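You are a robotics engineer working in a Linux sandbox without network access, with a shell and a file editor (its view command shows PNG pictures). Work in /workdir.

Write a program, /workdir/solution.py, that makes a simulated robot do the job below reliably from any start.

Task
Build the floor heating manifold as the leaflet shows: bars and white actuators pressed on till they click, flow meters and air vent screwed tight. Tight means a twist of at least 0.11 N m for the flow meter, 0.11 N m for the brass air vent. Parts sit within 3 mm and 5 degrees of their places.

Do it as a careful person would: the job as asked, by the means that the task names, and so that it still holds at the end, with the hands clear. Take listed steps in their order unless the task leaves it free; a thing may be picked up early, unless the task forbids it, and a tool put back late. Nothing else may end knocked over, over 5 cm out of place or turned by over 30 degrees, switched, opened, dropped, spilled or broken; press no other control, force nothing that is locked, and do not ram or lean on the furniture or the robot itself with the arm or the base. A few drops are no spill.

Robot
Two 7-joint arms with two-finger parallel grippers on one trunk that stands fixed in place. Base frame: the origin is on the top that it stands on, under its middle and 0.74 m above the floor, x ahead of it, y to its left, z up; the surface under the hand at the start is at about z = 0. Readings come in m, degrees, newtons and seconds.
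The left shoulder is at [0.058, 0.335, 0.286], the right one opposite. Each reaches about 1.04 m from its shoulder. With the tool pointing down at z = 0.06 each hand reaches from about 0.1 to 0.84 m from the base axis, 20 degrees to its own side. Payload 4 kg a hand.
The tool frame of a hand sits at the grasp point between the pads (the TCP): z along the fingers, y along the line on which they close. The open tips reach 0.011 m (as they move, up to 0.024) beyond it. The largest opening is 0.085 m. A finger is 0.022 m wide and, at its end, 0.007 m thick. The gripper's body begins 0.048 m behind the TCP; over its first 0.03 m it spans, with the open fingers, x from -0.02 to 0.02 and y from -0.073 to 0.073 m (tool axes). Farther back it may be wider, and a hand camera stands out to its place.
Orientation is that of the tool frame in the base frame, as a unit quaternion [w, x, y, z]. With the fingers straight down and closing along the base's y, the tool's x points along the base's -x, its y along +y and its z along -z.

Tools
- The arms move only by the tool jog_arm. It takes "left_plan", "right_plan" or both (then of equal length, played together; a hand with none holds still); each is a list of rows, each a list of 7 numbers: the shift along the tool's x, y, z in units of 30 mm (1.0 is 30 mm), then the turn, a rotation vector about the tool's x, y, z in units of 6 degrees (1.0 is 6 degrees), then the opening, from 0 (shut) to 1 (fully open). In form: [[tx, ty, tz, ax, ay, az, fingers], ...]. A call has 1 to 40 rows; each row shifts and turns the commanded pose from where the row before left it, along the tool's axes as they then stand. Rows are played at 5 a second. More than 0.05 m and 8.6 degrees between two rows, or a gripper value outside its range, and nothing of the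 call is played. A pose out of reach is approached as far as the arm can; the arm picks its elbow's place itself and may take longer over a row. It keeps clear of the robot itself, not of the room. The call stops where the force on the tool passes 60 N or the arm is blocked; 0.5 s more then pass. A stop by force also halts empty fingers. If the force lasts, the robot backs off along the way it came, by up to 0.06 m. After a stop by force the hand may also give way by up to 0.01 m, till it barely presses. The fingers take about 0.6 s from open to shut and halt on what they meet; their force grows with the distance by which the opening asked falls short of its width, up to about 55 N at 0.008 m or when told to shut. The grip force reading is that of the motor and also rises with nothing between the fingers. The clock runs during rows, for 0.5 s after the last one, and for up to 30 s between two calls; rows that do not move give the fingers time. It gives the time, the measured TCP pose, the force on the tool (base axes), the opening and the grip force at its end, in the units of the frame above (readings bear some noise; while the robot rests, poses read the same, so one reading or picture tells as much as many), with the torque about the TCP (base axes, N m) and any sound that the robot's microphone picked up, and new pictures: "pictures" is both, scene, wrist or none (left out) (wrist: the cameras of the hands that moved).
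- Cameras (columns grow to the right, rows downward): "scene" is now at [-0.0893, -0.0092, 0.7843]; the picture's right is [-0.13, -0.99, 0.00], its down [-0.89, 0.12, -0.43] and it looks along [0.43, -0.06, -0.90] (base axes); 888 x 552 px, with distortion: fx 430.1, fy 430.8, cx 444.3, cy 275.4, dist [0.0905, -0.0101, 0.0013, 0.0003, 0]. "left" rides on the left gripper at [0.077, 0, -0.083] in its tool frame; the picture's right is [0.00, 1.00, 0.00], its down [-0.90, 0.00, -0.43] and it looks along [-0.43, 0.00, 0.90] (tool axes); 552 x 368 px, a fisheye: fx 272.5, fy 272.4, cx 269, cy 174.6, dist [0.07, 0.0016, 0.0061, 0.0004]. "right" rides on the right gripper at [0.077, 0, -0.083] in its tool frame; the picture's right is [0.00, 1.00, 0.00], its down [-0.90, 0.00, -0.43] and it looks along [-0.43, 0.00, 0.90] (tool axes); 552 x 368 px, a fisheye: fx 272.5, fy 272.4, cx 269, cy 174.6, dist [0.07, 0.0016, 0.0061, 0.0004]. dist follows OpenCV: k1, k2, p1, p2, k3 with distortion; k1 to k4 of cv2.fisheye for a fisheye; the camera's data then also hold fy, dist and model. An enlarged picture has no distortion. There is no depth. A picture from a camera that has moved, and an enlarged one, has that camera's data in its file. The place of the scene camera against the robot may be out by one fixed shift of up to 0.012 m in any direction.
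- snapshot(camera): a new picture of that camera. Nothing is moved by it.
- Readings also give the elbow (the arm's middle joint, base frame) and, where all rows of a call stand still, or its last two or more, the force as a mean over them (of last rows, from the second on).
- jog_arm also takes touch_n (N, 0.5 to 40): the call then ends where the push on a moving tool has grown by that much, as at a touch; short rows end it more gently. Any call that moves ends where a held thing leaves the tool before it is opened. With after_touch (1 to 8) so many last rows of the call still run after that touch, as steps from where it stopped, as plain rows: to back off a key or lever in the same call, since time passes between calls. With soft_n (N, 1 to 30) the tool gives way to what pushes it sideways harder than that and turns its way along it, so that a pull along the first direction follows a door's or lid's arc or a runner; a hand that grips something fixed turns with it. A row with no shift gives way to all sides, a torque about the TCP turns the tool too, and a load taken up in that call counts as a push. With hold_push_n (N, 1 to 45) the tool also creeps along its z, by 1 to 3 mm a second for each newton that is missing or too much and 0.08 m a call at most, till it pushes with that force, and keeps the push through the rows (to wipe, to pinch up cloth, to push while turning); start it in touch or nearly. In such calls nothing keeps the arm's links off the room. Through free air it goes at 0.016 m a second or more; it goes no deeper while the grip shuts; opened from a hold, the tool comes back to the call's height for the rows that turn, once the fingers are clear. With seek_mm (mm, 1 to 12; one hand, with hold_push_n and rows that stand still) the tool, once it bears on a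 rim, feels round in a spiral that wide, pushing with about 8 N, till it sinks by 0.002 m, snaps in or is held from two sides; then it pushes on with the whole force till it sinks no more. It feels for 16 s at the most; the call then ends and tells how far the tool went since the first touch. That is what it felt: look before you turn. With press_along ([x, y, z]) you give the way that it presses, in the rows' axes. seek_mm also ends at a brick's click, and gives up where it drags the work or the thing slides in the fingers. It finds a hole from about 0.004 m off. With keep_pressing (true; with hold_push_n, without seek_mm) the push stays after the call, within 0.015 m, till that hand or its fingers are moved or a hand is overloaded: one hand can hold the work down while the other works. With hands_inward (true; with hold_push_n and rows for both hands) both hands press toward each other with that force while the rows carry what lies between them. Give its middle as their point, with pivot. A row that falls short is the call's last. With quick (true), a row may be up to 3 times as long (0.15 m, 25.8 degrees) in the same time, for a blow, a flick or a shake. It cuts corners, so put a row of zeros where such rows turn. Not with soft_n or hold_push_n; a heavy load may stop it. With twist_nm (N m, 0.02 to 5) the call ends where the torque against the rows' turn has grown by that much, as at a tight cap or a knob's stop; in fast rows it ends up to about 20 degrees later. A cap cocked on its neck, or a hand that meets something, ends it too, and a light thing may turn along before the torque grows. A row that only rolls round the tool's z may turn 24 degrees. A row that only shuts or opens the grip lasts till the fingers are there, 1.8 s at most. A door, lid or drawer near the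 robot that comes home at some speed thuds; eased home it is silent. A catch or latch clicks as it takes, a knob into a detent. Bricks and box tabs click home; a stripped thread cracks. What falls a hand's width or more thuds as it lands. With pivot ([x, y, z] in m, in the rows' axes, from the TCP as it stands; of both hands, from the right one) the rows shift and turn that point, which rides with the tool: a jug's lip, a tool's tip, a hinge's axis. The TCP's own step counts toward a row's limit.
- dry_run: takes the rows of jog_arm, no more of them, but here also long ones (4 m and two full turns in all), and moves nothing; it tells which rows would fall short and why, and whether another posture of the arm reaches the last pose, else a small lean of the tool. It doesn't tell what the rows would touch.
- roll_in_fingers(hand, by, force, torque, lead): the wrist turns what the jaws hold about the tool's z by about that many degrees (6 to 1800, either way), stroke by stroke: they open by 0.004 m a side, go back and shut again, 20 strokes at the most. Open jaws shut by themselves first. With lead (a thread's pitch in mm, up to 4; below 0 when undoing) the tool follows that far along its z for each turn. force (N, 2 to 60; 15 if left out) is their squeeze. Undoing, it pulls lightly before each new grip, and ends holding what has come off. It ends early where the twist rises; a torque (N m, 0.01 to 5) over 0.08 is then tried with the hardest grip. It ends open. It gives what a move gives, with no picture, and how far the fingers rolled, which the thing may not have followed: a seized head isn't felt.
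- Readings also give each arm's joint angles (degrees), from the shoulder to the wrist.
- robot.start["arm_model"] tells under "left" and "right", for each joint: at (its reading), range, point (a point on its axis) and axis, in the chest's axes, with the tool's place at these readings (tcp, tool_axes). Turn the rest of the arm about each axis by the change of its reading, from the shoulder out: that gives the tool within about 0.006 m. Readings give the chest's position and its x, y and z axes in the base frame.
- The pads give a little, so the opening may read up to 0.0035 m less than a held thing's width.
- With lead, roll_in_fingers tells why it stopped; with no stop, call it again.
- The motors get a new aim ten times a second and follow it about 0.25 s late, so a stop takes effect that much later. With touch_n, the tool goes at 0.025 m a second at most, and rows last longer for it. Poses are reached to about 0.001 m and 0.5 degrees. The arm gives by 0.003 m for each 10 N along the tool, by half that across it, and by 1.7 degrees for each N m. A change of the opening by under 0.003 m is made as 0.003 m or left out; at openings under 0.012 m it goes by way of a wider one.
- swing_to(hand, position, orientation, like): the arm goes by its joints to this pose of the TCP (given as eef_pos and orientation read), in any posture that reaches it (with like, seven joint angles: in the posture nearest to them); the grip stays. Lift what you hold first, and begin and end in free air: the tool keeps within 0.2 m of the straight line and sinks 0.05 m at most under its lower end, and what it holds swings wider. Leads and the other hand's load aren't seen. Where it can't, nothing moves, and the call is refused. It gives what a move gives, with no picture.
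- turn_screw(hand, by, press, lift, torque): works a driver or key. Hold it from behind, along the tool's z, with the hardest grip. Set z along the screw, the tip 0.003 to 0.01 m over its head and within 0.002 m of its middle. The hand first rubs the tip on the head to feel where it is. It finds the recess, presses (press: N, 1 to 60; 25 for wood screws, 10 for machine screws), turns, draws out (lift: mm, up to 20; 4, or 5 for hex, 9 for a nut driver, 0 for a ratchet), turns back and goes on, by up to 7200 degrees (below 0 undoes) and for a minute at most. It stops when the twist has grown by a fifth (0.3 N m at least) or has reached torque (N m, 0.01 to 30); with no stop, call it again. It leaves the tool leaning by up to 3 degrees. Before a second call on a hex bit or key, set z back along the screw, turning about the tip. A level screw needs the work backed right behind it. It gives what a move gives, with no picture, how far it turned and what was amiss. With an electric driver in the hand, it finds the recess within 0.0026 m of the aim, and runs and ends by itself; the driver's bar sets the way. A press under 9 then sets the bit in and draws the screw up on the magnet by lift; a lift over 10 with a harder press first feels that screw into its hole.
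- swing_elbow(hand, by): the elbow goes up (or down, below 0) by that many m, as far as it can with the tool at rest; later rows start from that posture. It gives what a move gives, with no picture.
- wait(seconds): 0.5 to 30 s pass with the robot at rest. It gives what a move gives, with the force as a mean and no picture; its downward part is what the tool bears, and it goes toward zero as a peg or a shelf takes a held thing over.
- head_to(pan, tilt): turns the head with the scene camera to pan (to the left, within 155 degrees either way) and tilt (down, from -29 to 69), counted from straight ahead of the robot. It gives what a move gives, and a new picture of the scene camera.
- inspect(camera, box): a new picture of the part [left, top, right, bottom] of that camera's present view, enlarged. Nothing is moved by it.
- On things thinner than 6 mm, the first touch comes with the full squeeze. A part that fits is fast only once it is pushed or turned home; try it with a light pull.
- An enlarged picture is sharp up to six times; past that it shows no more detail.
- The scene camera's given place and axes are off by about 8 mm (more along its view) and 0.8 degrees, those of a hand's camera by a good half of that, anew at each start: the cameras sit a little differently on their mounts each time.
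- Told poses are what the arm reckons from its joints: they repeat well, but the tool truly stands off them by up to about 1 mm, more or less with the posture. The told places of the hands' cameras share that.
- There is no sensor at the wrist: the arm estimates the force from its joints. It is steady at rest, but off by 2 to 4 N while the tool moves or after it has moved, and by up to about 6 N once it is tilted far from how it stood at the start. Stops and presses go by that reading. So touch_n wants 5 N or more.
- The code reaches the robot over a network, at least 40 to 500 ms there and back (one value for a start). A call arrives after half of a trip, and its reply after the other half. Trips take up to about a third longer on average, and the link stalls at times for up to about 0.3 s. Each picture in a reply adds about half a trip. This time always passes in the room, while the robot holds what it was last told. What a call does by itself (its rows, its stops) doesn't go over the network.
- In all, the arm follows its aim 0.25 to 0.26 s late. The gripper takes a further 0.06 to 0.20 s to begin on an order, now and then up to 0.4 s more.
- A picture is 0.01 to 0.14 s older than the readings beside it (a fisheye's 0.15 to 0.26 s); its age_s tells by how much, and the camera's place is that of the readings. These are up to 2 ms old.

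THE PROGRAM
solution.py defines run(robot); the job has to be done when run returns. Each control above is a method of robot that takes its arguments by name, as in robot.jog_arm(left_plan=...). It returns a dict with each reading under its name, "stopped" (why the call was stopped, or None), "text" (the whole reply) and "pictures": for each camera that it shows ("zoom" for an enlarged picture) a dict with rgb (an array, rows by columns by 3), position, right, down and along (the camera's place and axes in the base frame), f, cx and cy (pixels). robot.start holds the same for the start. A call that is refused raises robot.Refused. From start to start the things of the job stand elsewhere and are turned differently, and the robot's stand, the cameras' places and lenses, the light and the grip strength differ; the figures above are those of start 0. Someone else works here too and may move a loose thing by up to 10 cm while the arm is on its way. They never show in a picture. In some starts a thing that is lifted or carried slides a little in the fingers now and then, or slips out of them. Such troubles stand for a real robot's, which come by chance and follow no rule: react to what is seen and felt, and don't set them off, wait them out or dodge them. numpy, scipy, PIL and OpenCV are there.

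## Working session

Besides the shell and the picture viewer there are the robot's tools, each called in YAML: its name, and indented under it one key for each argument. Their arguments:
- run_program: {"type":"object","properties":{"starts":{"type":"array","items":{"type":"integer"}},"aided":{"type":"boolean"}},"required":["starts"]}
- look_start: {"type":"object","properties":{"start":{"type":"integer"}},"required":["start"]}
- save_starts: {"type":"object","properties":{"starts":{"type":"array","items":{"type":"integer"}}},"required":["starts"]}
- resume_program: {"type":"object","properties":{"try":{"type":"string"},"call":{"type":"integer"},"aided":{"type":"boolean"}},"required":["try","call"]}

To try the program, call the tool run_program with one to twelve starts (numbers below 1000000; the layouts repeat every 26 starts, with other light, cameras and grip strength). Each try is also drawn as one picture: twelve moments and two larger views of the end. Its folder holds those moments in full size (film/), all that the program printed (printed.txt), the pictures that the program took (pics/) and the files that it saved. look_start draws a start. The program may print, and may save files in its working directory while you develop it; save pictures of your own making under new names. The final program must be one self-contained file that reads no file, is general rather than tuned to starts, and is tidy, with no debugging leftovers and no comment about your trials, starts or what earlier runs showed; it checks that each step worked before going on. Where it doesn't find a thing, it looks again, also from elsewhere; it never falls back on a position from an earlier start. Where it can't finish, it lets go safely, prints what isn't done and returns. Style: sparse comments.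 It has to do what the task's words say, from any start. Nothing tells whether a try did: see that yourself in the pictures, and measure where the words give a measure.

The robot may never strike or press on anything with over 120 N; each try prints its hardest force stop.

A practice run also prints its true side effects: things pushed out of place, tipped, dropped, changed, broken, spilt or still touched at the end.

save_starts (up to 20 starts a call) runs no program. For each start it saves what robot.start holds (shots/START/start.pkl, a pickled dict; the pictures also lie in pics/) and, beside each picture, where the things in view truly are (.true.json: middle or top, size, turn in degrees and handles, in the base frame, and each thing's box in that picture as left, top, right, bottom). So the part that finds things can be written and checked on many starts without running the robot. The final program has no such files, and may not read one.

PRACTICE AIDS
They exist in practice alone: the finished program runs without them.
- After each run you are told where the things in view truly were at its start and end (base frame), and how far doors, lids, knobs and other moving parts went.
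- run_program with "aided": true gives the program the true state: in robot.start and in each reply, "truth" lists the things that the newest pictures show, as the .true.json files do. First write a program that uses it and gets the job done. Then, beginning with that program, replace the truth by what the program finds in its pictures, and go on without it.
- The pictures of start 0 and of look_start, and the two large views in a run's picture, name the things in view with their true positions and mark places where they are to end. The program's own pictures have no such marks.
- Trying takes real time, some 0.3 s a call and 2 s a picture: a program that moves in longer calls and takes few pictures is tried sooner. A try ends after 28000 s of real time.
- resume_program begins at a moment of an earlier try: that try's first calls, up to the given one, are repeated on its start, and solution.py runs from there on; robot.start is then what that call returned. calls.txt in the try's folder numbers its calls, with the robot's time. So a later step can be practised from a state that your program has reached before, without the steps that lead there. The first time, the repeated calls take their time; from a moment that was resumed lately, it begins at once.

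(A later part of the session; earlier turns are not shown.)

```bash
cd /workdir && cat dev/p7_job.py
```

```text
# ---------------------------------------------------------------- the work place

LOOKOUTS = [(0.3, 0), (0.25, -0.5), (0.25, 0.5), (0.1, -0.25), (0.1, 0.25), (0.5, -0.45), (0.5, 0.4), (0, -0.5), (0, 0.5)]


class Thing:
    """A loose part as last seen; close tells that a hand's camera saw it from near by."""

    def __init__(self, kind, T, score, close):
        self.kind, self.T, self.score, self.close = kind, T, score, close

    @property
    def middle(self):
        return apply(self.T, self.kind.middle)

    @property
    def upright(self):
        return self.T[2, 2] > 0.75

    @property
    def body(self):
        return self.kind.solids, self.T

    def overlaps(self, bodies, share=0):
        core = self.kind.middle + 0.6 * (self.kind.skin - self.kind.middle)
        return np.mean(clearance(apply(self.T, core)[:, None], 0, bodies) < 0) > share


class Bench:
    """What is known of the work place, and the ways to look at it and to move about in it."""

    def __init__(self, robot):
        self.link = Link(robot)
        self.hands = [Hand(self.link, side) for side in ('left', 'right')]
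        self.scene_correction = np.eye(4)
        self.edge = self.leaflet = self.board = self.lost = None
        self.fitted, self.loose, self.examined = [], [], []
        self.attempt = 0

    def other(self, hand):
        return self.hands[hand is self.hands[0]]

    @property
    def middle(self):
        """The y of the table's middle."""
        return self.edge - 0.625 if self.edge else self.board[1, 3]

    def mast(self):
        return mast_solids(self.link.state['head pan, tilt'][0]), np.eye(4)

    def manifold(self):
        return [] if self.board is None else [(BOARD.solids, self.board), *((kind.solids, self.board @ seat) for kind, seat in self.fitted)]

    def obstacles(self, without=None):
        wall = max((self.edge or 0) / MM + 60, 435)
        room = [Box(NONE, (680, 1000), (-1500, 1500), (0, 1500)), Box(NONE, (-1000, 1000), (wall, wall + 400), (0, 1500)),
                Box(NONE, (-220, 0), (-90, 90), (520, 900))]
        if self.leaflet is None:
            room.append(Box(NONE, (400, 700), (-700, 450), (0, 280)))
        leaflet = [] if self.leaflet is None else [(LEAFLET_HULL, self.leaflet)]
        return [(room, np.eye(4)), self.mast(), *leaflet, *self.manifold(), *(thing.body for thing in self.loose if thing is not without)]

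    def mover(self, hand, width=None, without=None, beside=None):
        """A planner for this hand, with the other one where it is, or as given."""
        other = self.other(hand)
        beside = [*other.bodies(), *other.load()] if beside is None else beside
        load = apply(hand.held, hand.kind.skin) if hand.kind else np.zeros((0, 3))
        return Mover(hand.arm, [*self.obstacles(without), *beside], hand.width if width is None else width, load)

    def aside(self, hand):
        """The bodies of the other arm when it is parked."""
        other = self.other(hand)
        return other.bodies(other.home)

    def ranked(self, hand, ways):
        """The ways in, as cost, goal index and posture, the best first; chance varies the choice after a failure."""
        index, Q, cost = ways
        cost = cost + hand.effort(Q) + 0.7 * self.attempt * RANDOM.random(index.max(initial=0) + 1)[index]
        return [(cost[k], index[k], Q[k]) for k in np.argsort(cost)]

    def travel(self, hand, ways):
        """Takes the arm to the best of the ranked postures that it finds a route to, and gives its goal's index."""
        found = self.mover(hand).first_route(hand.q, ways, 0.1 * self.attempt)
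        if not found:
            raise Trouble(f'no way was found for the {hand.side} hand')
        for waypoint in found[1]:
            hand.swing(waypoint)
        return found[0]

    def park(self, hand):
        if hand.home is None:
            goals = [pose([0.4, 0.32 * hand.sign, 0.66], frame(EX - EZ, -EY) @ turn(EZ, roll)) for roll in (0, -45, 45, -90, 90, 180)]
            self.travel(hand, self.ranked(hand, self.mover(hand).ways_in(goals, range(len(goals)))))
            hand.home = hand.q
        elif np.abs(hand.q - hand.home).max() > 20 or gap(hand.T, hand.arm.fk(hand.home))[0] > 0.02:
            self.travel(hand, [(0, 0, hand.home)])

    def view(self, hand=None, target=None, radius=0):
        """A new view from a hand's camera, or else from the scene camera."""
        picture = hand.picture(target, radius) if hand else self.link.call('snapshot', camera='scene')['pictures']['scene']
        robot = [self.mast()]
        for each in self.hands:
            arm, gripper = each.bodies()
            robot += [arm, (gripper[0][:2] + gripper[0][6:], gripper[1]) if each is hand else gripper]
        view = View(picture, hand.correction if hand else self.scene_correction, robot)
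        if self.board is not None:
            view.tell_brass_from([(BOARD.solids[:1], self.board)])
        return view

    def go_and_see(self, target, distance, hands=None, lean=0, heading=None, unlike=()):
        """Aims a hand's camera at the target from that far, and from another side than these views; gives that hand."""
        screens = [self.mast(), *self.manifold()[1:], *([(LEAFLET.solids, self.leaflet)] if self.leaflet is not None else [])]
        plans = []
        for hand in hands or self.hands:
            poses, leans, headings = map(np.array, zip(*viewpoints(target, hand.mount[:3, 3], distance)))
            costs = np.abs(leans - lean) / 25 + (0 if heading is None else np.abs((headings - heading + 180) % 360 - 180) / 15)
            eyes = carried(poses, hand.mount[None, :3, 3])[:, 0]
            costs += 4 * (cast(screens, target + 0.02 * EZ, unit(eyes - target))[0] < distance)
            costs += sum(3 * ramp(unit(eyes - target) @ unit(view.eye - target), 0.6, 0.95) for view in unlike)
            mover = self.mover(hand, beside=self.aside(hand))
            if ways := self.ranked(hand, mover.ways_in(poses, costs, most=30)):
                plans.append((ways[0][0] + 2 * np.linalg.norm(hand.arm.shoulder - target), hand, mover, ways))
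        for _, hand, mover, ways in sorted(plans, key=lambda plan: plan[0]):
            if mover.first_route(hand.q, ways, detours=0):
                self.park(self.other(hand))
                self.travel(hand, ways)
                return hand
        raise Trouble('there is no way to look there')

    def on_table(self, point):
        return -0.12 < point[0] < 0.72 and (self.edge is None or self.edge - 1.27 < point[1] < self.edge + 0.02)

    def spot(self, view, kind, hidden):
        """Everything in the view that may be of this kind, the likeliest first."""
        found = []
        for colour, at in kind.spots:
            for uv in blobs(view, colour, apply(kind.rests[0], at)[2], kind.area, hidden)[:8]:
                point = view.at_height(uv, 0.03)
                if self.on_table(point):
                    on_board = kind in PARTS and (np.abs(apply(inverse(self.board), point)[:2]) < [0.095, 0.15]).all()
                    score, T = recognise(view, kind, colour, at, uv, 0.012 * on_board)
                    if T is not None:
                        found.append(Thing(kind, T, score, view.pixel(point) < 0.75 * MM + kind.size / 400))
        return sorted(found, key=lambda thing: -thing.score)

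    def observe(self, view):
        """Brings the list of loose parts up to date with the view, and gives the view back."""
        fixed = [*self.manifold(), (LEAFLET.solids, self.leaflet), *(body for hand in self.hands for body in hand.load())]
        hidden = view.cover([*view.robot, *fixed[1:], (BOARD.solids[3:], self.board)], 2 * MM)
        unseen = [thing for thing in self.loose if rate(view, thing.kind, thing.T, fixed)[1] < 0.7]
        hidden |= view.cover([thing.body for thing in unseen if thing.close], 3 * MM)
        seen = []
        for group in ((RED_BAR, BLUE_BAR), (METER,), (ACTUATOR, VENT)):
            wanted = [kind for kind in group if self.missing(kind)]
            for thing in sorted((thing for kind in wanted for thing in self.spot(view, kind, hidden)), key=lambda thing: -thing.score):
                least = max(LEAST[thing.kind], (0.4 - 0.02 * self.attempt) * thing.close)
                if thing.score > least and not thing.overlaps([*fixed, *(other.body for other in seen)]):
                    thing.close &= rate(view, thing.kind, thing.T)[1] > 0.7
                    seen.append(thing)
            hidden |= view.cover([thing.body for thing in seen], 3 * MM)
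        self.loose = seen + [thing for thing in unseen if not thing.overlaps([other.body for other in seen])]
        return view

    def strays(self, view, kind):
        """Patches in the view that have this kind's colour and that nothing known accounts for."""
        colour = kind.spots[0][0]
        alike = (colour, STEEL, GLASS, GREY) if colour == WHITE else (colour,)
        known = [*self.manifold(), *(thing.body for thing in self.loose if thing.kind is not kind or thing.close)]
        known = [([solid for solid in solids if solid.colour % SHADE in alike], T) for solids, T in known]
        hidden = view.cover([*view.robot, (LEAFLET.solids, self.leaflet), *known], 3 * MM)
        return [uv for uv in blobs(view, colour, 0.03, kind.area, hidden) if self.on_table(view.at_height(uv, 0.03))]

    def missing(self, kind):
        return sum(each is kind for each, _ in STEPS) - sum(each is kind for each, _ in self.fitted)

    def survey_room(self, view):
        self.edge = left_edge(view) or self.edge
        hidden = view.cover(view.robot, 0)
        for kind, name in ((BOARD, 'board'), (LEAFLET, 'leaflet')):
            found = self.spot(view, kind, hidden)
            if found and found[0].score > LEAST[kind]:
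                setattr(self, name, found[0].T)

    def calibrate(self, hand, doubt):
        """Works out how the hand's camera truly sits, and the board's place (known to doubt mm), from four sides."""
        views = []
        for heading, distance in ((0, 0.33), (90, 0.21), (180, 0.21), (-90, 0.33)):
            middle = apply(self.board, BOARD.middle)
            self.go_and_see(middle, distance, [hand], 20, heading)
            views.append(self.view(hand, middle, 0.56 * distance))
            if len(views) == 1 and doubt > 3:
                self.board = search(views, BOARD, [self.board], grid(30, 2), 2 * MM)[0][1]
            self.board = fit(views, BOARD, self.board, [doubt, doubt, 0, 0, 0, doubt / 5], [12, 9, 6, 4, 2.5, 1.5, 1], lens=[4, 4, 4, 0.5, 0.5, 0.5])
            hand.correction = inverse(views[0].told) @ views[0].T
        if min(rate(view, BOARD, self.board)[0] for view in views) < LEAST[BOARD]:
            raise Trouble(f'the views of the {hand.side} camera do not agree on the board')

    def set_up(self):
        self.edge = left_edge(self.view())
        for hand in self.hands:
            hand.line(shifted(hand.T, max(0, 0.41 - hand.T[2, 3]) * EZ))
        for hand in self.hands:
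            self.park(hand)
        self.link.call('head_to', pan=0, tilt=62)
        scene = self.view()
        self.survey_room(scene)
        if self.board is None or self.leaflet is None:
            raise Trouble('the board or the leaflet is not to be seen')
        rough = self.board
        for hand, doubt in zip(self.hands, (10, 1)):
            self.calibrate(hand, doubt)
        self.park(self.hands[1])
        scene = self.view()
        scene.T = self.board @ inverse(rough) @ scene.T
        fit([scene], BOARD, self.board, np.zeros(6), [10, 6, 4, 3], lens=[8, 8, 8, 0.6, 0.6, 0.6])
        self.scene_correction = inverse(scene.told) @ scene.T
        self.survey_leaflet(scene)
        self.observe(scene)

    def survey_leaflet(self, view):
        found = self.spot(view, LEAFLET, view.cover(view.robot, 0))
        if found and found[0].score > LEAST[LEAFLET]:
            self.leaflet = found[0].T

    def look_over(self, place=None, distance=0.4):
        """Observes the place with a hand's camera, or else the whole table with the scene camera; gives that view."""
        if place is not None:
            with contextlib.suppress(Trouble):
                return self.observe(self.view(self.go_and_see(place, distance)))
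        for hand in self.hands:
            self.park(hand)
        return self.observe(self.view())

    def examine(self, kind, point):
        """The part that lies askew near the point, as views from three sides have it, or None."""
        views, reach, found = [], 2 * kind.size + 0.02, [(0, None)]
        for lean in (0, 38, 38):
            views.append(self.view(self.go_and_see(point, 0.17 + 0.7 * reach, lean=lean, unlike=views), point, reach))
        for k, view in enumerate(views):
            for uv in self.strays(view, kind)[:2]:
                if max(score for score, _ in found) < 0.65:
                    found.append(recognise_askew(views[k:] + views[:k], kind, uv, self.manifold()))
        score, T = max(found, key=lambda item: item[0])
        if score < max(LEAST[kind] + 0.05, 0.42) or Thing(kind, T, score, True).overlaps(self.manifold(), 0.1):
            return None
        self.loose = [thing for thing in self.loose if not thing.overlaps([(kind.solids, T)])] + [Thing(kind, T, score, True)]
        return self.loose[-1]

    def follow_up(self, view, kind):
        """A part of that kind behind one of the stray patches in the view, or None."""
        points = [view.at_height(uv, 0.03) for uv in self.strays(view, kind)]
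        for point in sorted(points, key=lambda point: np.linalg.norm(point - self.board[:3, 3]))[:2]:
            if all(np.linalg.norm(point - other) > 0.04 for other in self.examined):
                self.examined.append(point)
                with contextlib.suppress(Trouble):
                    if thing := self.examine(kind, point):
                        return thing
        return None

    def confirm(self, thing, heading):
        """The part as it is seen from near by, or None if it is not there."""
        self.loose.remove(thing)
        hand = self.go_and_see(thing.middle, 0.2 + thing.kind.size, heading=heading)
        for radius in (0.06, 0.14):
            view = self.observe(self.view(hand, thing.middle, thing.kind.size + radius))
            near = {np.linalg.norm(each.middle - thing.middle): each for each in self.loose if each.kind is thing.kind and each.close}
            if near and min(near) < radius + 0.04:
                return near[min(near)]
        return self.follow_up(view, thing.kind)

    def find(self, kind):
        """A loose part of that kind, freshly seen from near by. It looks from ever more places till there is one."""
        view, self.examined = None, []
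        if self.lost is not None:
            known, place, self.lost = [thing.middle for thing in self.loose], self.lost * [1, 1, 0], None
            view = self.look_over(place, 0.33)
            new = [thing for thing in self.loose if thing.kind is kind and all(np.linalg.norm(thing.middle - point) > 0.02 for point in known)]
< truncated lines 280-382 >
...)).first_route(hand.q, ways):
                break
        else:
            raise Trouble(f'there is no way to grip the {kind.name}')
        self.park(self.other(hand))
        hand.fingers(some[0][2])
        G, width, _, _ = some[self.travel(hand, ways)]
        grasp = inverse(thing.T) @ G
        self.approach(hand, thing, grasp, from_above([G])[0])
        G = thing.T @ grasp
        if hand.touch(G, 10) and gap(hand.T, G)[0] > 3 * MM:
            raise Trouble(f'the fingers met something over the {kind.name}')
        hand.take(kind, inverse(grasp), width)
        self.loose = [each for each in self.loose if each is not thing]
        places = np.linspace(hand.trail[-1], hand.trail[0], 9)
        free = self.mover(hand).tool_gap(np.array([pose(place, G[:3, :3]) for place in places])) > TRANSIT
        hand.trail[0] = places[free.argmax() if free.any() else -1]
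        return hand

    def free_places(self, height, room):
        """Places over the table with their costs; the dearest are those over the board."""
        points = np.array([(x, y, height) for x in (0.22, 0.28, 0.34) for y in self.middle + np.arange(-0.45, 0.46, 0.05)])
        outside = np.abs(apply(inverse(self.board), points)[:, 1]) - 0.15
        return points, 2.5 * ramp(outside, room, 0) + (points[:, 1] / 0.3) ** 2

    def offers(self, giver, B, cost, opening):
        """Postures in which the giver can hold the part out to the other hand, whose tool is to come to B, with costs."""
        taker = self.other(giver)
        places = [(point, extra + (z - 0.11) / 0.04 + np.linalg.norm(point - giver.T[:3, 3]))
                  for z in (0.11, 0.14, 0.2, 0.26) for point, extra in zip(*self.free_places(z, 0.06))]
        poses, costs = map(np.array, zip(*sorted(meetings(B, taker.sign, places), key=lambda item: item[1])[:500]))
        index, Q, totals = self.mover(giver, beside=self.aside(giver)).ways_in(poses, costs + cost, -0.07 * poses[:, None, :3, 2], most=160)
        totals += giver.effort(Q)
        best = list({index[k]: k for k in np.argsort(-totals)}.values())
        poses, Q, goals = poses[index[best]], Q[best], poses[index[best]] @ B
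        ways = self.ranked(taker, self.mover(taker, opening, beside=[]).ways_in(goals, totals[best], -0.09 * goals[:, None, :3, 2]))
        found = {}
        for total, k, goal in ways[:150:2]:
            if k not in found and len(found) < 8:
                q = giver.arm.track(Q[[k]], poses[k], 12)[0][0]
                mover = self.mover(taker, opening, beside=[*giver.bodies(q), (giver.kind.solids, poses[k] @ giver.held)])
                if mover.gap(np.array([goal]))[0] > TRANSIT and mover.first_route(taker.home, [(0, 0, goal)], detours=0):
                    found[k] = total, 0, q
        return list(found.values())

    def hand_over(self, giver):
        """Passes the part to the other hand, which takes it from its top; gives that hand, or None if it cannot be done."""
        taker, kind = self.other(giver), giver.kind
        opening = kind.top_width + 16 * MM
        offers = [offer for B, cost in takings(kind, giver.held)[:2] for offer in self.offers(giver, B, cost, opening)]
        if not offers:
            return None
        self.park(taker)
        self.travel(giver, sorted(offers, key=lambda offer: offer[0]))
        self.check_held(giver)
        choices = takings(kind, giver.held)
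        goals = np.array([giver.T @ B for B, _ in choices]).reshape(-1, 4, 4)
        taker.fingers(opening)
        ways = self.mover(taker, beside=giver.bodies()).ways_in(goals, [cost for _, cost in choices], -0.09 * goals[:, None, :3, 2])
        grasp = inverse(giver.held) @ choices[self.travel(taker, self.ranked(taker, ways))][0]
        taker.mark()
        taker.line(giver.T @ giver.held @ grasp @ pose(-0.045 * EZ))
        before = giver.held
        self.check_held(giver, [self.view(taker, apply(giver.T @ giver.held, kind.middle), kind.size + 0.02)])
        if apart(kind, before, giver.held) > (5 * MM if kind.spins else 10 * MM):
            raise Trouble(f'the {kind.name} has slid in the fingers')
        G = giver.T @ giver.held @ grasp
        taker.line(G @ pose(-0.03 * EZ))
        if taker.touch(G, 10) and gap(taker.T, G)[0] > 3 * MM:
            raise Trouble(f'the hands met over the {kind.name}')
        giver.check_load()
        held = inverse(grasp)
        taker.take(kind, pose(held[:3, 3], frame(held[:3, 2], EY)) if kind.spins else held, kind.top_width)
        taker.trail.clear()
        giver.mark(-0.07 * giver.T[:3, 2])
        giver.let_go(14 * MM)
        giver.back_out()
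        self.park(giver)
        return taker

    def put_down(self, hand):
        """Lays the part on the table, well away from other things and within the reach of both hands."""
        kind, goals, costs = hand.kind, [], []
        points, _ = self.free_places(0, 0.1)
        bodies = [*self.obstacles(), *(body for each in self.hands for body in each.bodies(each.home))]
        rooms = clearance(points[:, None] + 0.01 * EZ, kind.size, bodies, 0.06)
        for (G, cost), yaw, point, room in ((*a, *b) for a in itertools.product(layings(kind, hand.held, hand.width), range(0, 360, 45))
                                            for b in zip(points, rooms) if b[1] > 0.01):
            goals.append(pose(point) @ turned(EZ, yaw) @ G)
            costs.append(cost + (point[1] / 0.25) ** 2 - 50 * room)
        if not goals:
            raise Trouble(f'there is no place to put the {kind.name} down')
        goals, costs = np.array(goals)[np.argsort(costs)[:400]], np.sort(costs)[:400]
        self.park(self.other(hand))
        ways = self.mover(hand, hand.width + 12 * MM).ways_in(shifted(goals, 2 * MM * EZ), costs, from_above(goals))
        G = goals[self.travel(hand, self.ranked(hand, ways))]
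        hand.mark()
        hand.line(shifted(G, 0.03 * EZ))
        hand.mark()
        hand.touch(shifted(G, -4 * MM * EZ), 7)
        self.loose.append(Thing(kind, G @ hand.held, 2, False))
        hand.let_go(12 * MM)
        hand.back_out()

    def ways_to_seat(self, hand, kind, held, seat):
        """The poses that the part may take on its seat, and the ranked ways of this hand to bring it there."""
        seats = [seat @ turned(EZ, a) for a in (range(0, 360, 30) if kind.spins else [0])]
        goals = [self.board @ each @ inverse(held) for each in seats]
        mover = Mover(hand.arm, [*self.obstacles(), *self.aside(hand)], kind.top_width + 10 * MM, apply(held, kind.skin))
        return seats, self.ranked(hand, mover.ways_in(goals, np.zeros(len(goals)), [0.07 * EZ, HOVER * EZ], 180 * (kind in SCREWED)))

    def fetch(self, kind, seat):
        """A hand that holds a part of that kind from its top and can reach the seat."""
        costs = [min((way[0] for G, _ in fitting_grasps(kind, [EY])[:2] for way in self.ways_to_seat(hand, kind, inverse(G), seat)[1]),
                     default=np.inf) for hand in self.hands]
        fitters = [hand for hand, cost in zip(self.hands, costs) if cost < min(costs) + 1.5]
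        if self.holder() and self.attempt % 3 == 2:
            self.put_down(self.holder())
        for _ in range(4):
            hand = self.holder() or self.grip(self.find(kind), fitters)
            hand.back_out()
            self.check_held(hand)
            if hand.held[2, 2] > -0.85 and self.other(hand) in fitters:
                hand = self.hand_over(hand) or hand
            if hand.held[2, 2] < -0.85 and self.ways_to_seat(hand, kind, hand.held, seat)[1]:
                return hand
            self.put_down(hand)
        raise Trouble(f'the {kind.name} cannot be taken in a way that suits its fitting')

    def refit_board(self, view, others=()):
        """The board's pose as this view has it, by all that is built on it."""
        whole = Kind('manifold', [solid for solids, T in self.manifold() for solid in moved(solids, inverse(self.board) @ T)], [], [], 0, 4)
        return fit([view], whole, self.board, [1.5, 1.5, 1, 0.1, 0.1, 0.3], [3, 2, 1.2, 0.8], [*others, *(thing.body for thing in self.loose)])

    def set_on(self, hand, seat):
        """Lowers the part onto its seat till it touches, and gives the seat's pose as the hand's camera has it."""
        kind = hand.kind
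        seats, ways = self.ways_to_seat(hand, kind, hand.held, seat)
        self.park(self.other(hand))
        self.at_seat, self.rolled, self.tight, self.link.clicked = True, 0, False, False
        seat = seats[self.travel(hand, ways)]
        hand.mark()
        self.check_held(hand)
        target = self.board @ seat
        for _ in range(4):
            hand.line(shifted(target, HOVER * EZ) @ inverse(hand.held))
            view = self.check_held(hand)
            target = self.refit_board(view, hand.load()) @ seat
            if apart(kind, hand.T @ hand.held, shifted(target, HOVER * EZ)) < (2 if kind.spins else 5) * MM:
                break
        hand.line(shifted(target, (REST[kind] + 8) * MM * EZ) @ inverse(hand.held), 0.01)
        hand.touch(shifted(target, (REST[kind] - 7) * MM * EZ) @ inverse(hand.held), 8)
        if self.height(hand, target) > REST[kind] + 3:
            hand.hold(15, seek_mm=4)
            hand.relax()
        if self.height(hand, target) > REST[kind] + (4 if kind.spins else 11):
            raise Trouble(f'the {kind.name} stands {self.height(hand, target):.0f} mm over its seat')
        return target

    @staticmethod
    def height(hand, target):
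        return ((hand.T @ hand.held)[2, 3] - target[2, 3]) / MM

    def press(self, hand):
        """Presses the held part home till it clicks."""
        if not self.link.clicked:
            hand.hold(45)
        for _ in range(14):
            if not self.link.clicked and hand.reading('wrist_force')[2] < 54:
                hand.play([shifted(hand.T, -2 * MM * EZ)])
        hand.relax()
        if not self.link.clicked:
            raise Trouble(f'the {hand.kind.name} did not click')

    def start_thread(self, hand, target):
        """Gives the held part its first turn about its own axis, then sets the open hand true over it."""
        start = hand.T
        axis = pose((start @ hand.held)[:3, 3])
        hand.play([axis @ turned(EZ, -a) @ inverse(axis) @ start for a in range(7, 141, 7)], hold_push_n=8)
        hand.relax()
        true = pose([*target[:2, 3], hand.T[2, 3] + 2 * MM], frame(-EZ, start[:3, 1]))
        hand.let_go(9 * MM)
        hand.line(true)

    def roll(self, hand, by, **options):
        """Rolls the part in the fingers, and tells whether it held the torque asked for."""
        hand.kind = None
        reply = self.link.call('roll_in_fingers', hand=hand.side, by=by, lead=np.copysign(2, by), force=25, **options)
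        hand.opening = hand.width
        if hand.width < 0.01:
            raise Trouble('the fingers found nothing to turn')
        self.rolled += np.copysign(reply['fingers rolled'], by)
        return 'torque asked for' in str(reply['stopped'])

    def tighten(self, hand, kind):
        """Screws the part on till it holds the torque at the end of its thread; where it jams sooner, it is eased back."""
        for _ in range(6):
            if self.roll(hand, 720, torque=0.2):
                self.tight = self.rolled > 750
                if self.tight:
                    return
                self.roll(hand, -120)
        raise Trouble(f'the {kind.name} does not come tight')

    def on_seat(self, kind, seat):
        """The part that a hand's camera sees standing on that seat, or None."""
        middle = apply(self.board @ seat, kind.middle)
        view = self.view(self.go_and_see(middle, 0.25, lean=38), middle, kind.size + 0.08)
        view.T = self.board @ inverse(self.refit_board(view)) @ view.T
        fits = [fit([view], kind, shifted(self.board @ seat, lift * MM * EZ), [0.7, 0.7, 3, 1, 1, 0.5], [4, 3, 2, 1.2, 0.8], self.manifold())
                for lift in (0, REST[kind])]
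        score, T = max(((rate(view, kind, T, self.manifold())[0], T) for T in fits), key=lambda item: item[0])
        lift = np.clip((T - self.board @ seat)[2, 3], 0, REST[kind] * MM)
        return Thing(kind, shifted(self.board @ seat, lift * EZ), score, True) if score > 0.6 * max(LEAST[kind], 0.4) else None

    def fasten(self, kind, seat):
        """Brings a part onto the seat, or takes up the one that was left loose there, and makes it fast."""
        standing = self.on_seat(kind, seat) if self.at_seat and not self.holder() else None
        if standing:
            hand = self.grip(standing, self.hands, 180 * (kind in SCREWED))
        else:
            hand = self.fetch(kind, seat)
            target = self.set_on(hand, seat)
            if kind in SCREWED:
                self.start_thread(hand, target)
        hand.trail.clear()
        hand.mark(0.075 * EZ)
        if kind in SCREWED:
            self.tighten(hand, kind)
        else:
            self.press(hand)
        hand.let_go(11 * MM)
        hand.back_out()

    def is_fast(self, kind):
        return self.at_seat and (self.tight if kind in SCREWED else self.link.clicked)

    def build(self):
        """Does the next step."""
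        kind, seat = STEPS[len(self.fitted)]
        if not self.is_fast(kind):
            self.fasten(kind, seat)
        if not self.is_fast(kind):
            raise Trouble(f'the {kind.name} came loose again')
        self.fitted.append((kind, seat))
        self.at_seat = False

    def recover(self):
        """Opens the hands that carry nothing, and brings both into free air."""
        for hand in sorted(self.hands, key=lambda hand: bool(hand.kind)):
            if not hand.kind and hand.opening == 0:
                hand.let_go(11 * MM)
            hand.back_out()

    def persist(self, name, step, tries):
        """Tries a step till it works, and tells whether it did. A slip does not count against the way that was tried."""
        self.attempt = 0
        for _ in range(3 * tries):
            try:
                self.recover()
                step()
                return True
            except Dropped as slip:
                print(f'{name}: {slip}')
                self.lost = slip.place
            except Trouble as trouble:
                print(f'{name}: {trouble}')
                self.attempt += 1
                if self.attempt == tries:
                    break
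        return False

    def finish(self):
        for hand in self.hands:
            if hand.kind:
                self.put_down(hand)
            self.park(hand)


def run(robot):
    job = Job(robot)
    if job.persist('looking round', job.set_up, 3):
        for kind, _ in STEPS:
            if not job.persist(kind.name, job.build, 8):
                break
    job.persist('clearing the hands', job.finish, 4)
    left = [kind.name for kind, _ in STEPS[len(job.fitted):]]
    print('Not fitted: ' + ', '.join(left) if left else 'The manifold is built.')
```

```bash
cd /workdir && sed -n 272,390p dev/p7_job.py
```

```text
    def find(self, kind):
        """A loose part of that kind, freshly seen from near by. It looks from ever more places till there is one."""
        view, self.examined = None, []
        if self.lost is not None:
            known, place, self.lost = [thing.middle for thing in self.loose], self.lost * [1, 1, 0], None
            view = self.look_over(place, 0.33)
            new = [thing for thing in self.loose if thing.kind is kind and all(np.linalg.norm(thing.middle - point) > 0.02 for point in known)]
            for thing in new:
                thing.score += 1
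            if not new and (thing := self.follow_up(view, kind)):
                return thing
        places = [np.array([x, self.middle + y, 0]) for x, y in LOOKOUTS]
        for place in [None, *places, None, None]:
            for heading in (None, *RANDOM.uniform(0, 360, 3)):
                if things := [thing for thing in self.loose if thing.kind is kind]:
                    thing = max(things, key=lambda thing: thing.score + 0.15 * thing.close + 0.2 * self.attempt * RANDOM.random())
                    if thing := self.confirm(thing, heading):
                        return thing
            if view and (thing := self.follow_up(view, kind)):
                return thing
            view = self.look_over(place)
        raise Trouble(f'no {kind.name} is to be found')


# ---------------------------------------------------------------- the job

def seat(row, along, height):
    return pose([row * 0.047, -along * MM, height * MM], turn(EZ, -90))


STEPS = [(RED_BAR, seat(1, 0, 51)), (BLUE_BAR, seat(-1, 0, 51)), *((METER, seat(1, x, 66.5)) for x in (-50, 0, 50)),
         (VENT, seat(1, 102, 66.5)), *((ACTUATOR, seat(-1, x, 66)) for x in (-50, 0, 50))]
LEAST = {BOARD: 0.33, LEAFLET: 0.3, RED_BAR: 0.45, BLUE_BAR: 0.45, METER: 0.42, VENT: 0.45, ACTUATOR: 0.25}
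SCREWED = (METER, VENT)
HOVER = 0.035
REST = {RED_BAR: 1.5, BLUE_BAR: 1.5, METER: 7.5, VENT: 7.5, ACTUATOR: 2}


def from_above(goals):
    """The vias of a way in that comes along the fingers and ends as steeply as it can with the part between them."""
    ups = [unit(EZ - G[2, 1] * G[:3, 1]) for G in goals]
    return np.array([[0.035 * up - 0.075 * G[:3, 2], 0.03 * up] for G, up in zip(goals, ups)])


class Job(Bench):
    """Of the part of the present step: whether it has been at its seat, how far it was rolled there, and whether it came tight."""

    at_seat, rolled, tight = False, 0, False

    def holder(self):
        return next((hand for hand in self.hands if hand.kind), None)

    def check_held(self, hand, more=()):
        """Measures where the part sits in the fingers, with the hand's own camera and any further views."""
        kind, tool = hand.kind, hand.T
        T, axes = tool @ hand.held, tool[:3, :3]
        views = [self.view(hand, apply(T, kind.middle), kind.size + 0.045), *more]
        pivot, down = tool @ pose(EZ * (tips(hand.width) - 0.012)), unit(axes[2, 1] * axes[:, 1] - EZ)
        tilts = range(-64, 65, 4) if more else range(-16, 17, 4)
        slid = [pivot @ turned(EY, tilt) @ inverse(pivot) @ shifted(T, by * MM * down) for tilt in tilts for by in (0, 6)]
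        starts = [T]
        for view in views:
            offsets = grid(7.5, 1.5, unit(np.cross(axes[:, 1], pivot[:3, 3] - view.eye)), axes[:, 1] / 6)
            starts += [start for _, start in search([view], kind, slid, offsets, 1.5 * MM, view.robot, best=1)]
        kept = fit(views, kind, T, [1.2, 0.6, 1.2, 0.4, 1.5, 0.4], [2.5, 1.5, 1, 0.8], axes=axes)

        def merit(found):
            # Seen from its end, a part has few edges to bear it out.
            edges = [sum(len(outline(kind.solids, each, view.eye, kind.step)[0]) for view in views) for each in (found, T)]
            score = np.mean([rate(view, kind, found)[0] for view in views]) * min(1, edges[0] / edges[1]) ** 0.7
            return score - 0.25 * min(apart(kind, found, T) / kind.size, 0.5) + 0.03 * (found is kept)

        T = max([kept, *(fit(views, kind, start, [4, 0.7, 4, 0.5, 4, 0.5], [4, 3, 2, 1.2, 0.8], axes=axes) for start in starts)], key=merit)
        if merit(T) < 0.15:
            raise Trouble(f'the {kind.name} cannot be made out in the fingers')
        hand.held = inverse(tool) @ T
        return views[0]

    def approach(self, hand, thing, grasp, vias):
        """Goes in by the vias, following the part with the camera."""
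        for via in vias:
            hand.line(shifted(thing.T @ grasp, via))
            hand.mark()
            view = self.view(hand, thing.middle, thing.kind.size + 0.03)
            T = fit([view], thing.kind, thing.T, [3, 3, 0, 0, 0, 3], [5, 3, 2, 1.2], self.manifold())
            if rate(view, thing.kind, T, self.manifold())[0] < 0.7 * LEAST[thing.kind] or apart(thing.kind, T, thing.T) > 8 * MM:
                thing.close = False
                raise Trouble(f'the {thing.kind.name} is not where it was')
            thing.T = T

    def plan_grip(self, thing, choices, roll, fitters):
        """For each hand and opening that allow some of the choices: the cost, the hand, these choices and their ways in."""
        plans = []
        for hand, opening in itertools.product(self.hands, {choice[2] for choice in choices}):
            some = [choice for choice in choices if choice[2] == opening]
            goals, costs = [choice[0] for choice in some], [choice[3] for choice in some]
            mover = self.mover(hand, opening, thing, self.aside(hand))
            if ways := self.ranked(hand, mover.ways_in(goals, costs, from_above(goals), roll)):
                detour = 0 if (hand if thing.upright else self.other(hand)) in fitters else 5
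                plans.append((ways[0][0] + np.linalg.norm(hand.arm.shoulder - thing.middle) + detour, hand, some, ways))
        return plans

    def grip(self, thing, fitters, roll=0):
        """Shuts a hand on the part where it lies, if possible so that it gets to one of the fitters, and gives that hand."""
        kind, bodies = thing.kind, [*self.obstacles(thing), *(foot_body(hand.arm) for hand in self.hands)]
        plans = self.plan_grip(thing, handy_grasps(kind, thing.T, bodies), roll, fitters)
        if all(plan[0] > 6 for plan in plans):
            plans += self.plan_grip(thing, spare_grasps(kind, thing.T, bodies), roll, self.hands)
        for _, hand, some, ways in sorted(plans, key=lambda plan: plan[0]):
            if self.mover(hand, some[0][2], beside=self.aside(hand)).first_route(hand.q, ways):
                break
        else:
            raise Trouble(f'there is no way to grip the {kind.name}')
        self.park(self.other(hand))
        hand.fingers(some[0][2])
        G, width, _, _ = some[self.travel(hand, ways)]
        grasp = inverse(thing.T) @ G
        self.approach(hand, thing, grasp, from_above([G])[0])
```

```bash
cd /workdir && cat dev/p5_plan.py
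```

```text
# ---------------------------------------------------------------- planning

TABLE = [Box(NONE, (-1500, 1500), (-1500, 1500), (-100, 0))], np.eye(4)
CLUTTER = TABLE[0], pose(0.045 * EZ)
LEAFLET_HULL = [Box(NONE, (-6, 30), (-216, 216), (0, 303), LEAN), Box(NONE, (60, 200), (-216, 216), (0, 110)),
                Box(NONE, (115, 175), (-216, 216), (0, 240))]
LINK, SHARE, GIRTH = np.array([(1, u, 60 + 10 * (u > 0.9)) for u in np.linspace(0.15, 1, 9)]
                              + [(2, u, 52 + 6 * (u > 0.9)) for u in np.linspace(0.15, 1, 8)]
                              + [(3, u, 44) for u in (0.35, 0.7, 1)]).T
LINK = LINK.astype(int)
TRANSIT, TIGHT = 15 * MM, 1.5 * MM


def carried(poses, points):
    return points @ poses[:, :3, :3].transpose(0, 2, 1) + poses[:, None, :3, 3]


def clearance(points, radii, bodies, cap=0.03):
    """For each set of spheres, its least distance from the bodies, up to cap."""
    flat, radii = points.reshape(-1, 3), np.broadcast_to(radii, points.shape[:2]).ravel()
    least, slack = np.full(len(flat), cap), cap + radii.max(initial=0)
    for solids, T in bodies:
        centres, sizes = apply(T, [s.T[:3, 3] for s in solids]), np.array([[s.size] for s in solids]) + slack
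        near = np.arange(len(flat))
        for k, (lo, hi) in enumerate(zip((centres - sizes).min(0), (centres + sizes).max(0))):
            near = near[(flat[near, k] > lo) & (flat[near, k] < hi)]
        X = flat[near]
        for solid, centre, size in zip(solids, centres, sizes) if len(near) else ():
            close = ((X - centre) ** 2 @ np.ones(3)) < size ** 2
            if close.any():
                k = near[close]
                least[k] = np.minimum(least[k], solid.distance(apply(inverse(T @ solid.T), X[close])) - radii[k])
    return least.reshape(points.shape[:2]).min(1, initial=cap)


def from_segment(points, a, b):
    d = (b - a)[:, None]
    u = np.clip(((points - a[:, None]) * d).sum(2) / (d * d).sum(2), 0, 1)
    return np.linalg.norm(points - a[:, None] - u[..., None] * d, axis=2)


@functools.lru_cache(None)
def hand_points(width_mm):
    solids = hand_solids(width_mm)
    bulk, fingers = skin(solids[:6], 19 * MM), skin(solids[6:], 11.5 * MM)
    return np.vstack([bulk, fingers]), np.repeat([4 * MM, 0], [len(bulk), len(fingers)])


def hand_body(T, width):
    return hand_solids(round(width / MM)), T


def foot_body(arm):
    return [Round(ROBOT, 46.5, (0, 170), arm.shoulder * [1, 1, 0] / MM)], np.eye(4)


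def arm_body(arm, q):
    J = arm.joints(np.array([q]))[0][0]
    return [*foot_body(arm)[0], *map(limb, [J[0] + 0.2 * EZ, *J[1:]], J[1:], (52, 62, 54, 45))], np.eye(4)


def hand_gap(poses, width, bodies):
    points, radii = hand_points(round(width / MM))
    return clearance(carried(np.array(poses).reshape(-1, 4, 4), points), radii, bodies)


def shifted(poses, by):
    poses = np.array(poses)
    poses[..., :3, 3] += by
    return poses


class Mover:
    """Finds postures and routes for one arm among obstacles; load holds points of the carried thing in the tool's frame."""

    def __init__(self, arm, bodies, width, load=np.zeros((0, 3))):
        self.arm, self.bodies, self.width, self.load = arm, list(bodies), width, load

    def tool_gap(self, poses):
        """The gap round the hand and its load on a journey, which keeps above whatever may lie on the table."""
        bodies = [*self.bodies, CLUTTER]
        gaps = hand_gap(poses, self.width, bodies)
        return np.minimum(gaps, clearance(carried(poses, self.load), 0, bodies)) if len(self.load) else gaps

    def arm_gap(self, Q):
        J, T = self.arm.joints(Q)
        spheres = J[:, LINK] + SHARE[:, None] * (J[:, LINK + 1] - J[:, LINK])
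        tool = carried(T, np.vstack([hand_points(round(self.width / MM))[0][::7], self.load[::5]]))
        own = [from_segment(tool, J[:, 0], J[:, 1]) - 0.055, from_segment(tool, J[:, 1], J[:, 2]) - 0.065,
               from_segment(spheres[:, LINK > 1], J[:, 0], J[:, 1]) - 0.115]
        return np.minimum(clearance(spheres, GIRTH * MM, [*self.bodies, CLUTTER]), np.hstack(own).min(1))

    def gap(self, Q):
        return np.minimum(self.arm_gap(Q), self.tool_gap(self.arm.chain(Q)[2]))

    def follow(self, Q, poses):
        """Where the arm ends when the tool is led through these poses, and whether it gets there freely."""
        Q, fine = Q.copy(), np.ones(len(Q), bool)
        for goals in poses:
            if fine.any():
                Q[fine], reached = self.arm.track(Q[fine], goals[fine])
                reached &= (self.arm.room(Q[fine], [2, 2, 2, 2, 7, 2, 7]) > 0.5) & (Q[fine, 3] > 22)
                fine[fine] = reached & (self.arm_gap(Q[fine]) > 8 * MM)
        return Q, fine

    def ways_in(self, goals, costs, vias=None, roll=0, most=60):
        """Postures from which the tool can go to a goal by way of goal + each of its vias, and roll there:
        the goal's index, the posture at the first via and its cost."""
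        goals, costs = np.array(goals).reshape(-1, 4, 4), np.array(costs, float)
        stations = np.zeros((1, len(goals), 3))
        if vias is not None:
            corners = np.concatenate([np.broadcast_to(vias, (len(goals), *np.shape(vias)[-2:])).transpose(1, 0, 2), stations])
            stations = np.array([a + u * (b - a) for a, b in zip(corners, corners[1:]) for u in (0, 0.4, 0.75)] + [corners[-1]])
        path = np.array([shifted(goals, station) for station in stations])
        fine = self.tool_gap(path[0]) > TRANSIT
        for poses in path[:0:-1]:
            fine[fine] = hand_gap(poses[fine], self.width, [*self.bodies, TABLE]) > TIGHT
        found = [np.zeros(0, int)], [np.zeros((0, 7))], [np.zeros(0)]
        order = np.flatnonzero(fine)[np.argsort(costs[fine])]
        for batch in np.split(order, range(most, len(order), most)) if len(order) else ():
            index, Q, cost = self.arm.postures(goals[batch])
            index = batch[index]
            start, fine = self.follow(Q, path[::-2, index])
            fine &= self.follow(Q, [goals[index] @ turned(EZ, a) for a in range(30, roll + 1, 30)])[1]
            if fine.any():
                fine[fine] = self.arm_gap(start[fine]) > TRANSIT
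            for pile, part in zip(found, (index, start, costs[index] + cost + (np.abs(start - Q).max(1, initial=0) / 50) ** 2)):
                pile.append(part[fine])
            if len(set(np.concatenate(found[0]))) > most / 4:
                break
        return tuple(np.concatenate(pile) for pile in found)

    def clear(self, a, b, least):
        J = self.arm.joints(np.linspace(a, b, 7))[1]
        path = carried(J, np.array([[0.1, 0, -0.1], [0, 0, 0.02], [0, 0, -0.3], *self.load[::40]]))
        n = int(np.linalg.norm(np.diff(path, axis=0), axis=2).sum(0).max() / 0.015) + int(np.abs(b - a).max() / 10) + 2
        Q = np.linspace(a, b, n)
        return self.gap(Q[::4]).min() > least and self.gap(Q).min() > least

    def margin(self, a, b):
        """The gap to keep between two postures; one that is already close to something may keep that distance."""
        return min(0.8 * TRANSIT, self.gap(np.array([a, b])).min() - 1.5 * MM)

    def level(self, a, b, height, straight):
        """Waypoints from a to b that keep the hand and its load no higher than these ends, or that height, call for."""
        Q = np.linspace(a, b, int(np.abs(b - a).max() / 28) + 2)
        T = self.arm.chain(Q)[2]
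        if straight:
            T[:, :3, 3] = np.linspace(T[0, :3, 3], T[-1, :3, 3], len(T))
        low = carried(T, np.vstack([hand_points(round(self.width / MM))[0], self.load]))[..., 2].min(1)
        lift = np.maximum(np.linspace(low[0], low[-1], len(T)), height) - low
        Q, reached = self.arm.track(Q, shifted(T, lift[:, None] * EZ), 12)
        reached[[0, -1]] &= lift[[0, -1]] > 5 * MM
        return [*Q[reached & (self.arm.room(Q) > 2.5)], b]

    def route(self, a, b, height):
        """Free joint-space waypoints from a to b at that height, or None."""
        least = self.margin(a, b)
        for path in (self.level(a, b, height, straight) for straight in (True, False)) if height or len(self.load) else [[b]]:
            if all(self.clear(p, q, least) for p, q in zip([a, *path], path)):
                return path
        return None

    def detour(self, a, b):
        """Waypoints from a to b by two random trees of paths that grow till they meet, or None."""
        least, trees = self.margin(a, b), ([[a]], [[b]])
        lo, hi = np.maximum(np.minimum(a, b) - 50, self.arm.lo + 5), np.minimum(np.maximum(a, b) + 50, self.arm.hi - 5)

        def nearest(tree, q):
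            return min(tree, key=lambda path: np.abs(path[-1] - q) @ [4, 4, 3, 3, 2, 2, 1])

        for k, aim in enumerate(RANDOM.uniform(lo, hi, (400, 7))):
            path = nearest(trees[k % 2], aim)
            q = path[-1] + (aim - path[-1]) * min(1, 35 / np.abs(aim - path[-1]).max())
            if self.clear(path[-1], q, least):
                trees[k % 2].append([*path, q])
                rest = nearest(trees[1 - k % 2], q)
                if self.clear(q, rest[-1], least):
                    return [*path, q, *rest[::-1]][::-1 if k % 2 else 1][1:]
        return None

    def first_route(self, q, ways, chance=0, detours=2):
        """The goal's index and the waypoints for the best of the ranked ways in that a route leads to, or None.
        A load is carried as low as it can be."""
        tries = itertools.product(ways[:8] + ways[8::max(1, len(ways) // 8)], (0, 0.07, 0.1, 0.145, 0.21, 0.32))
        dread = 20 if len(self.load) else 0.1
        for (_, index, goal), height in sorted(tries, key=lambda pair: pair[0][0] + dread * pair[1] + chance * RANDOM.random()):
            if route := self.route(q, goal, height):
                return index, route
        for _, index, goal in ways[:detours]:
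            if route := self.detour(q, goal):
                return index, route
        return None


def fitting_grasps(kind, spins):
    """Tool poses in the part's frame from which it can be pressed or screwed on, with their costs."""
    if kind.spins:
        reach = tips(kind.top_width)
        return [(pose(EZ * (z * MM + reach), frame(-EZ, y)), (z - 28) / 3) for z in (28, 31, 34) for y in spins]
    return [(pose([x * MM, 0, 8 * MM], frame(-EZ, y)), abs(x + 4) / 25)
            for x in (-4, -16, 12, -24, 20, -32, 28) for y in (EY, -EY)]


def round_ways(T, reach, cheap):
    """Directions across the axis of a round part at T, within reach (degrees) of the steepest if it lies flat, with costs."""
    down, flat = -unit(T[2, :3] * [1, 1, 0] + 1e-6 * EX), np.linalg.norm(T[2, :2])
    return [(turn(EZ, roll) @ down, (flat * roll / cheap) ** 2) for roll in range(-180, 180, 12) if flat * abs(roll) <= reach]


def side_grasps(kind, T, spots):
    """Tool poses in the frame of a part that lies at T, across its long axis at these spots, with their costs."""
    if kind.spins:
        axis, depths, ways = EZ, ((13, 0), (10, 0.1), (7.5, 0.4), (5, 1.5)), round_ways(T, 37, 20)
    else:
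        axis, depths, ways = EX, ((11, 0), (8, 0.5), (5, 1.5)), [(way, 0) for way in (EY, -EY, EZ, -EZ) if T[2, :3] @ way < -0.5]
    grasps = []
    for (way, a), pitch, flip, (b, spot), (depth, c) in itertools.product(ways, range(-45, 46, 15), (1, -1), enumerate(spots), depths):
        z = way * np.cos(np.radians(pitch)) + axis * np.sin(np.radians(pitch))
        G = pose(axis * spot * MM + (depth * MM - tips(kind.width)) * z, frame(z, flip * np.cross(way, axis)))
        end_on = max(0, abs(G[2, :3] @ [-0.6, 0, 0.8]) - 0.7) / 0.2
        grasps.append((G, a + 0.4 * b + c + (pitch / 28) ** 2 + kind.spins * (0.4 * (G[2, 0] > 0) + end_on ** 2)))
    return grasps


def end_grasps(kind, T):
    """Tool poses in the frame of a round part that lies at T, with a finger at each of its ends, and their costs."""
    grasps = []
    for (way, a), flip, aside, (depth, c) in itertools.product(round_ways(T, 49, 30), (1, -1), (0, -4, 4), ((11, 0), (7.5, 0.3), (4.5, 1))):
        R = frame(way, flip * EZ)
        G = pose(kind.middle + R @ [aside * MM, 0, depth * MM - tips(2 * kind.middle[2])], R)
        grasps.append((G, a + c + abs(aside) / 6))
    return grasps


def roomy_grasps(kind, T, grasps, width, bodies):
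    """Those grasps of the part at T that leave the fingers room: tool pose, width, opening and cost."""
    poses, costs = T @ np.array([G for G, _ in grasps]), np.array([cost for _, cost in grasps])
    keep = (hand_gap(poses, width, [TABLE]) > 2.2 * MM) & (poses[:, 2, 2] < -0.55)
    if not kind.spins:
        keep &= hand_gap(poses, width + 4 * MM, [(kind.solids, T)]) > 1.2 * MM
    poses, costs, best = poses[keep], costs[keep], {}
    for play, extra in ((20, 0), (12, 0.3), (7, 1.2)):
        opening = width + play * MM
        gaps = np.minimum(hand_gap(poses, opening, bodies), hand_gap(poses, width, bodies))
        for G, gap_, cost in zip(poses, gaps, costs + extra + 5 * (1 - np.minimum(gaps / (7 * MM), 1)) ** 2):
            key = tuple(np.round(G[:3, :3], 2).ravel()), 0 if kind.spins else round((inverse(T) @ G)[0, 3], 2)
            if gap_ > TIGHT and cost < best.get(key, [np.inf])[-1]:
                best[key] = G, width, opening, cost
    return sorted(best.values(), key=lambda choice: choice[-1])


def handy_grasps(kind, T, bodies):
    """Grasps from which the part can be fitted, at once or after a handover."""
    if T[2, 2] > 0.75:
        grasps = fitting_grasps(kind, [turn(EZ, a) @ EY for a in range(0, 360, 30)])
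        return roomy_grasps(kind, T, grasps, kind.top_width, bodies)
    found = []
    for G, width, opening, cost in roomy_grasps(kind, T, side_grasps(kind, T, (12, 8) if kind.spins else (-25, 25)), kind.width, bodies)[:36]:
        found += [(G, width, opening, cost + extra) for _, extra in takings(kind, inverse(G) @ T)[:1]]
    return found


def spare_grasps(kind, T, bodies):
    """Grasps that only serve to lay the part in a better place."""
    if kind.spins:
        ways = [(end_grasps(kind, T), 2 * kind.middle[2]), (side_grasps(kind, T, (24, 12)), kind.width), (side_grasps(kind, T, [38]), kind.top_width)]
    else:
        ways = [(side_grasps(kind, T, (-25, 25, -70, 75)), kind.width)]
    return [(*choice, cost + 5) for grasps, width in ways for *choice, cost in roomy_grasps(kind, T, grasps, width, bodies)]


def takings(kind, held):
    """Fitting grasps (in the giver's tool frame) that the other hand can take of a part held at that pose, with costs."""
    across = held[1, :3]
    found = []
    for G, cost in fitting_grasps(kind, [across, -across]):
        B = held @ G
        coming = shifted([B] * 4, -B[:3, 2] * np.array([[0], [0.012], [0.03], [0.06]]))
        leaving = shifted([B] * 4, EZ * np.array([[0], [0.012], [0.03], [0.06]]))
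        giver = hand_body(np.eye(4), kind.width)
        room = min(hand_gap(coming, kind.top_width + 16 * MM, [giver]).min(), hand_gap(B, kind.top_width, [giver])[0],
                   hand_gap(leaving, kind.top_width, [hand_body(np.eye(4), kind.width + 14 * MM)]).min())
        if room > 2.5 * MM:
            found.append((B, cost + 3 * (1 - min(room / (8 * MM if kind.spins else 16 * MM), 1)) ** 2))
    return sorted(found, key=lambda item: item[1])


def layings(kind, held, width):
    """Tool poses that lay the held part on the table at the origin, as near to a resting pose as they can, with costs."""
    found = []
    for tilt in range(-45, 46, 3):
        G = pose(R=frame(-EZ, EY)) @ turned(EY, tilt)
        up = (G @ held)[2, :3]
        off = min(abs(angle(up, EZ) - angle(rest[2, :3], EZ)) if kind.spins else angle(up, rest[2, :3]) for rest in kind.rests)
        part, fingers = apply(G @ held, kind.skin)[:, 2].min(), apply(G, hand_points(round(width / MM))[0])[:, 2].min() - 3 * MM
        place = -apply(G @ held, kind.middle) * [1, 1, 0] - min(part, fingers) * EZ
        found.append((shifted(G, place), off / 6 + (tilt / 35) ** 2 + max(0, part - fingers) / (3 * MM)))
    return sorted(found, key=lambda item: item[1])[:8:3]


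def meetings(B, towards, places):
    """Poses of the giver's tool for a handover to a tool at B (in its frame), with costs; towards is the taker's side."""
    own = pose(R=frame(EZ + B[:3, 2], EZ - B[:3, 2]))
    found = []
    for (place, cost), heading, lean in itertools.product(places, (0, -25, 25), (0, -15, 15)):
        R = turn(EZ, heading) @ turn(EX, lean) @ frame(-EZ, towards * EY)
        found.append((pose(place, R) @ inverse(own), cost + (heading / 50) ** 2 + (lean / 30) ** 2))
    return found


def viewpoints(target, mount, distance):
    """Tool poses that aim the hand's camera at the target, with the tool's lean (degrees) and heading."""
    found = []
    for lean, side in [(0, 0), *itertools.product((20, 38), range(0, 360, 60))]:
        for heading in range(0, 360, 45):
            R = turn(turn(EZ, side) @ EY, lean) @ turn(EZ, heading) @ frame(-EZ, -EY) @ turn(EY, 12)
            found.append((pose(target - distance * R @ turn(EY, -12) @ EZ - R @ mount, R), lean, heading))
    return found
```

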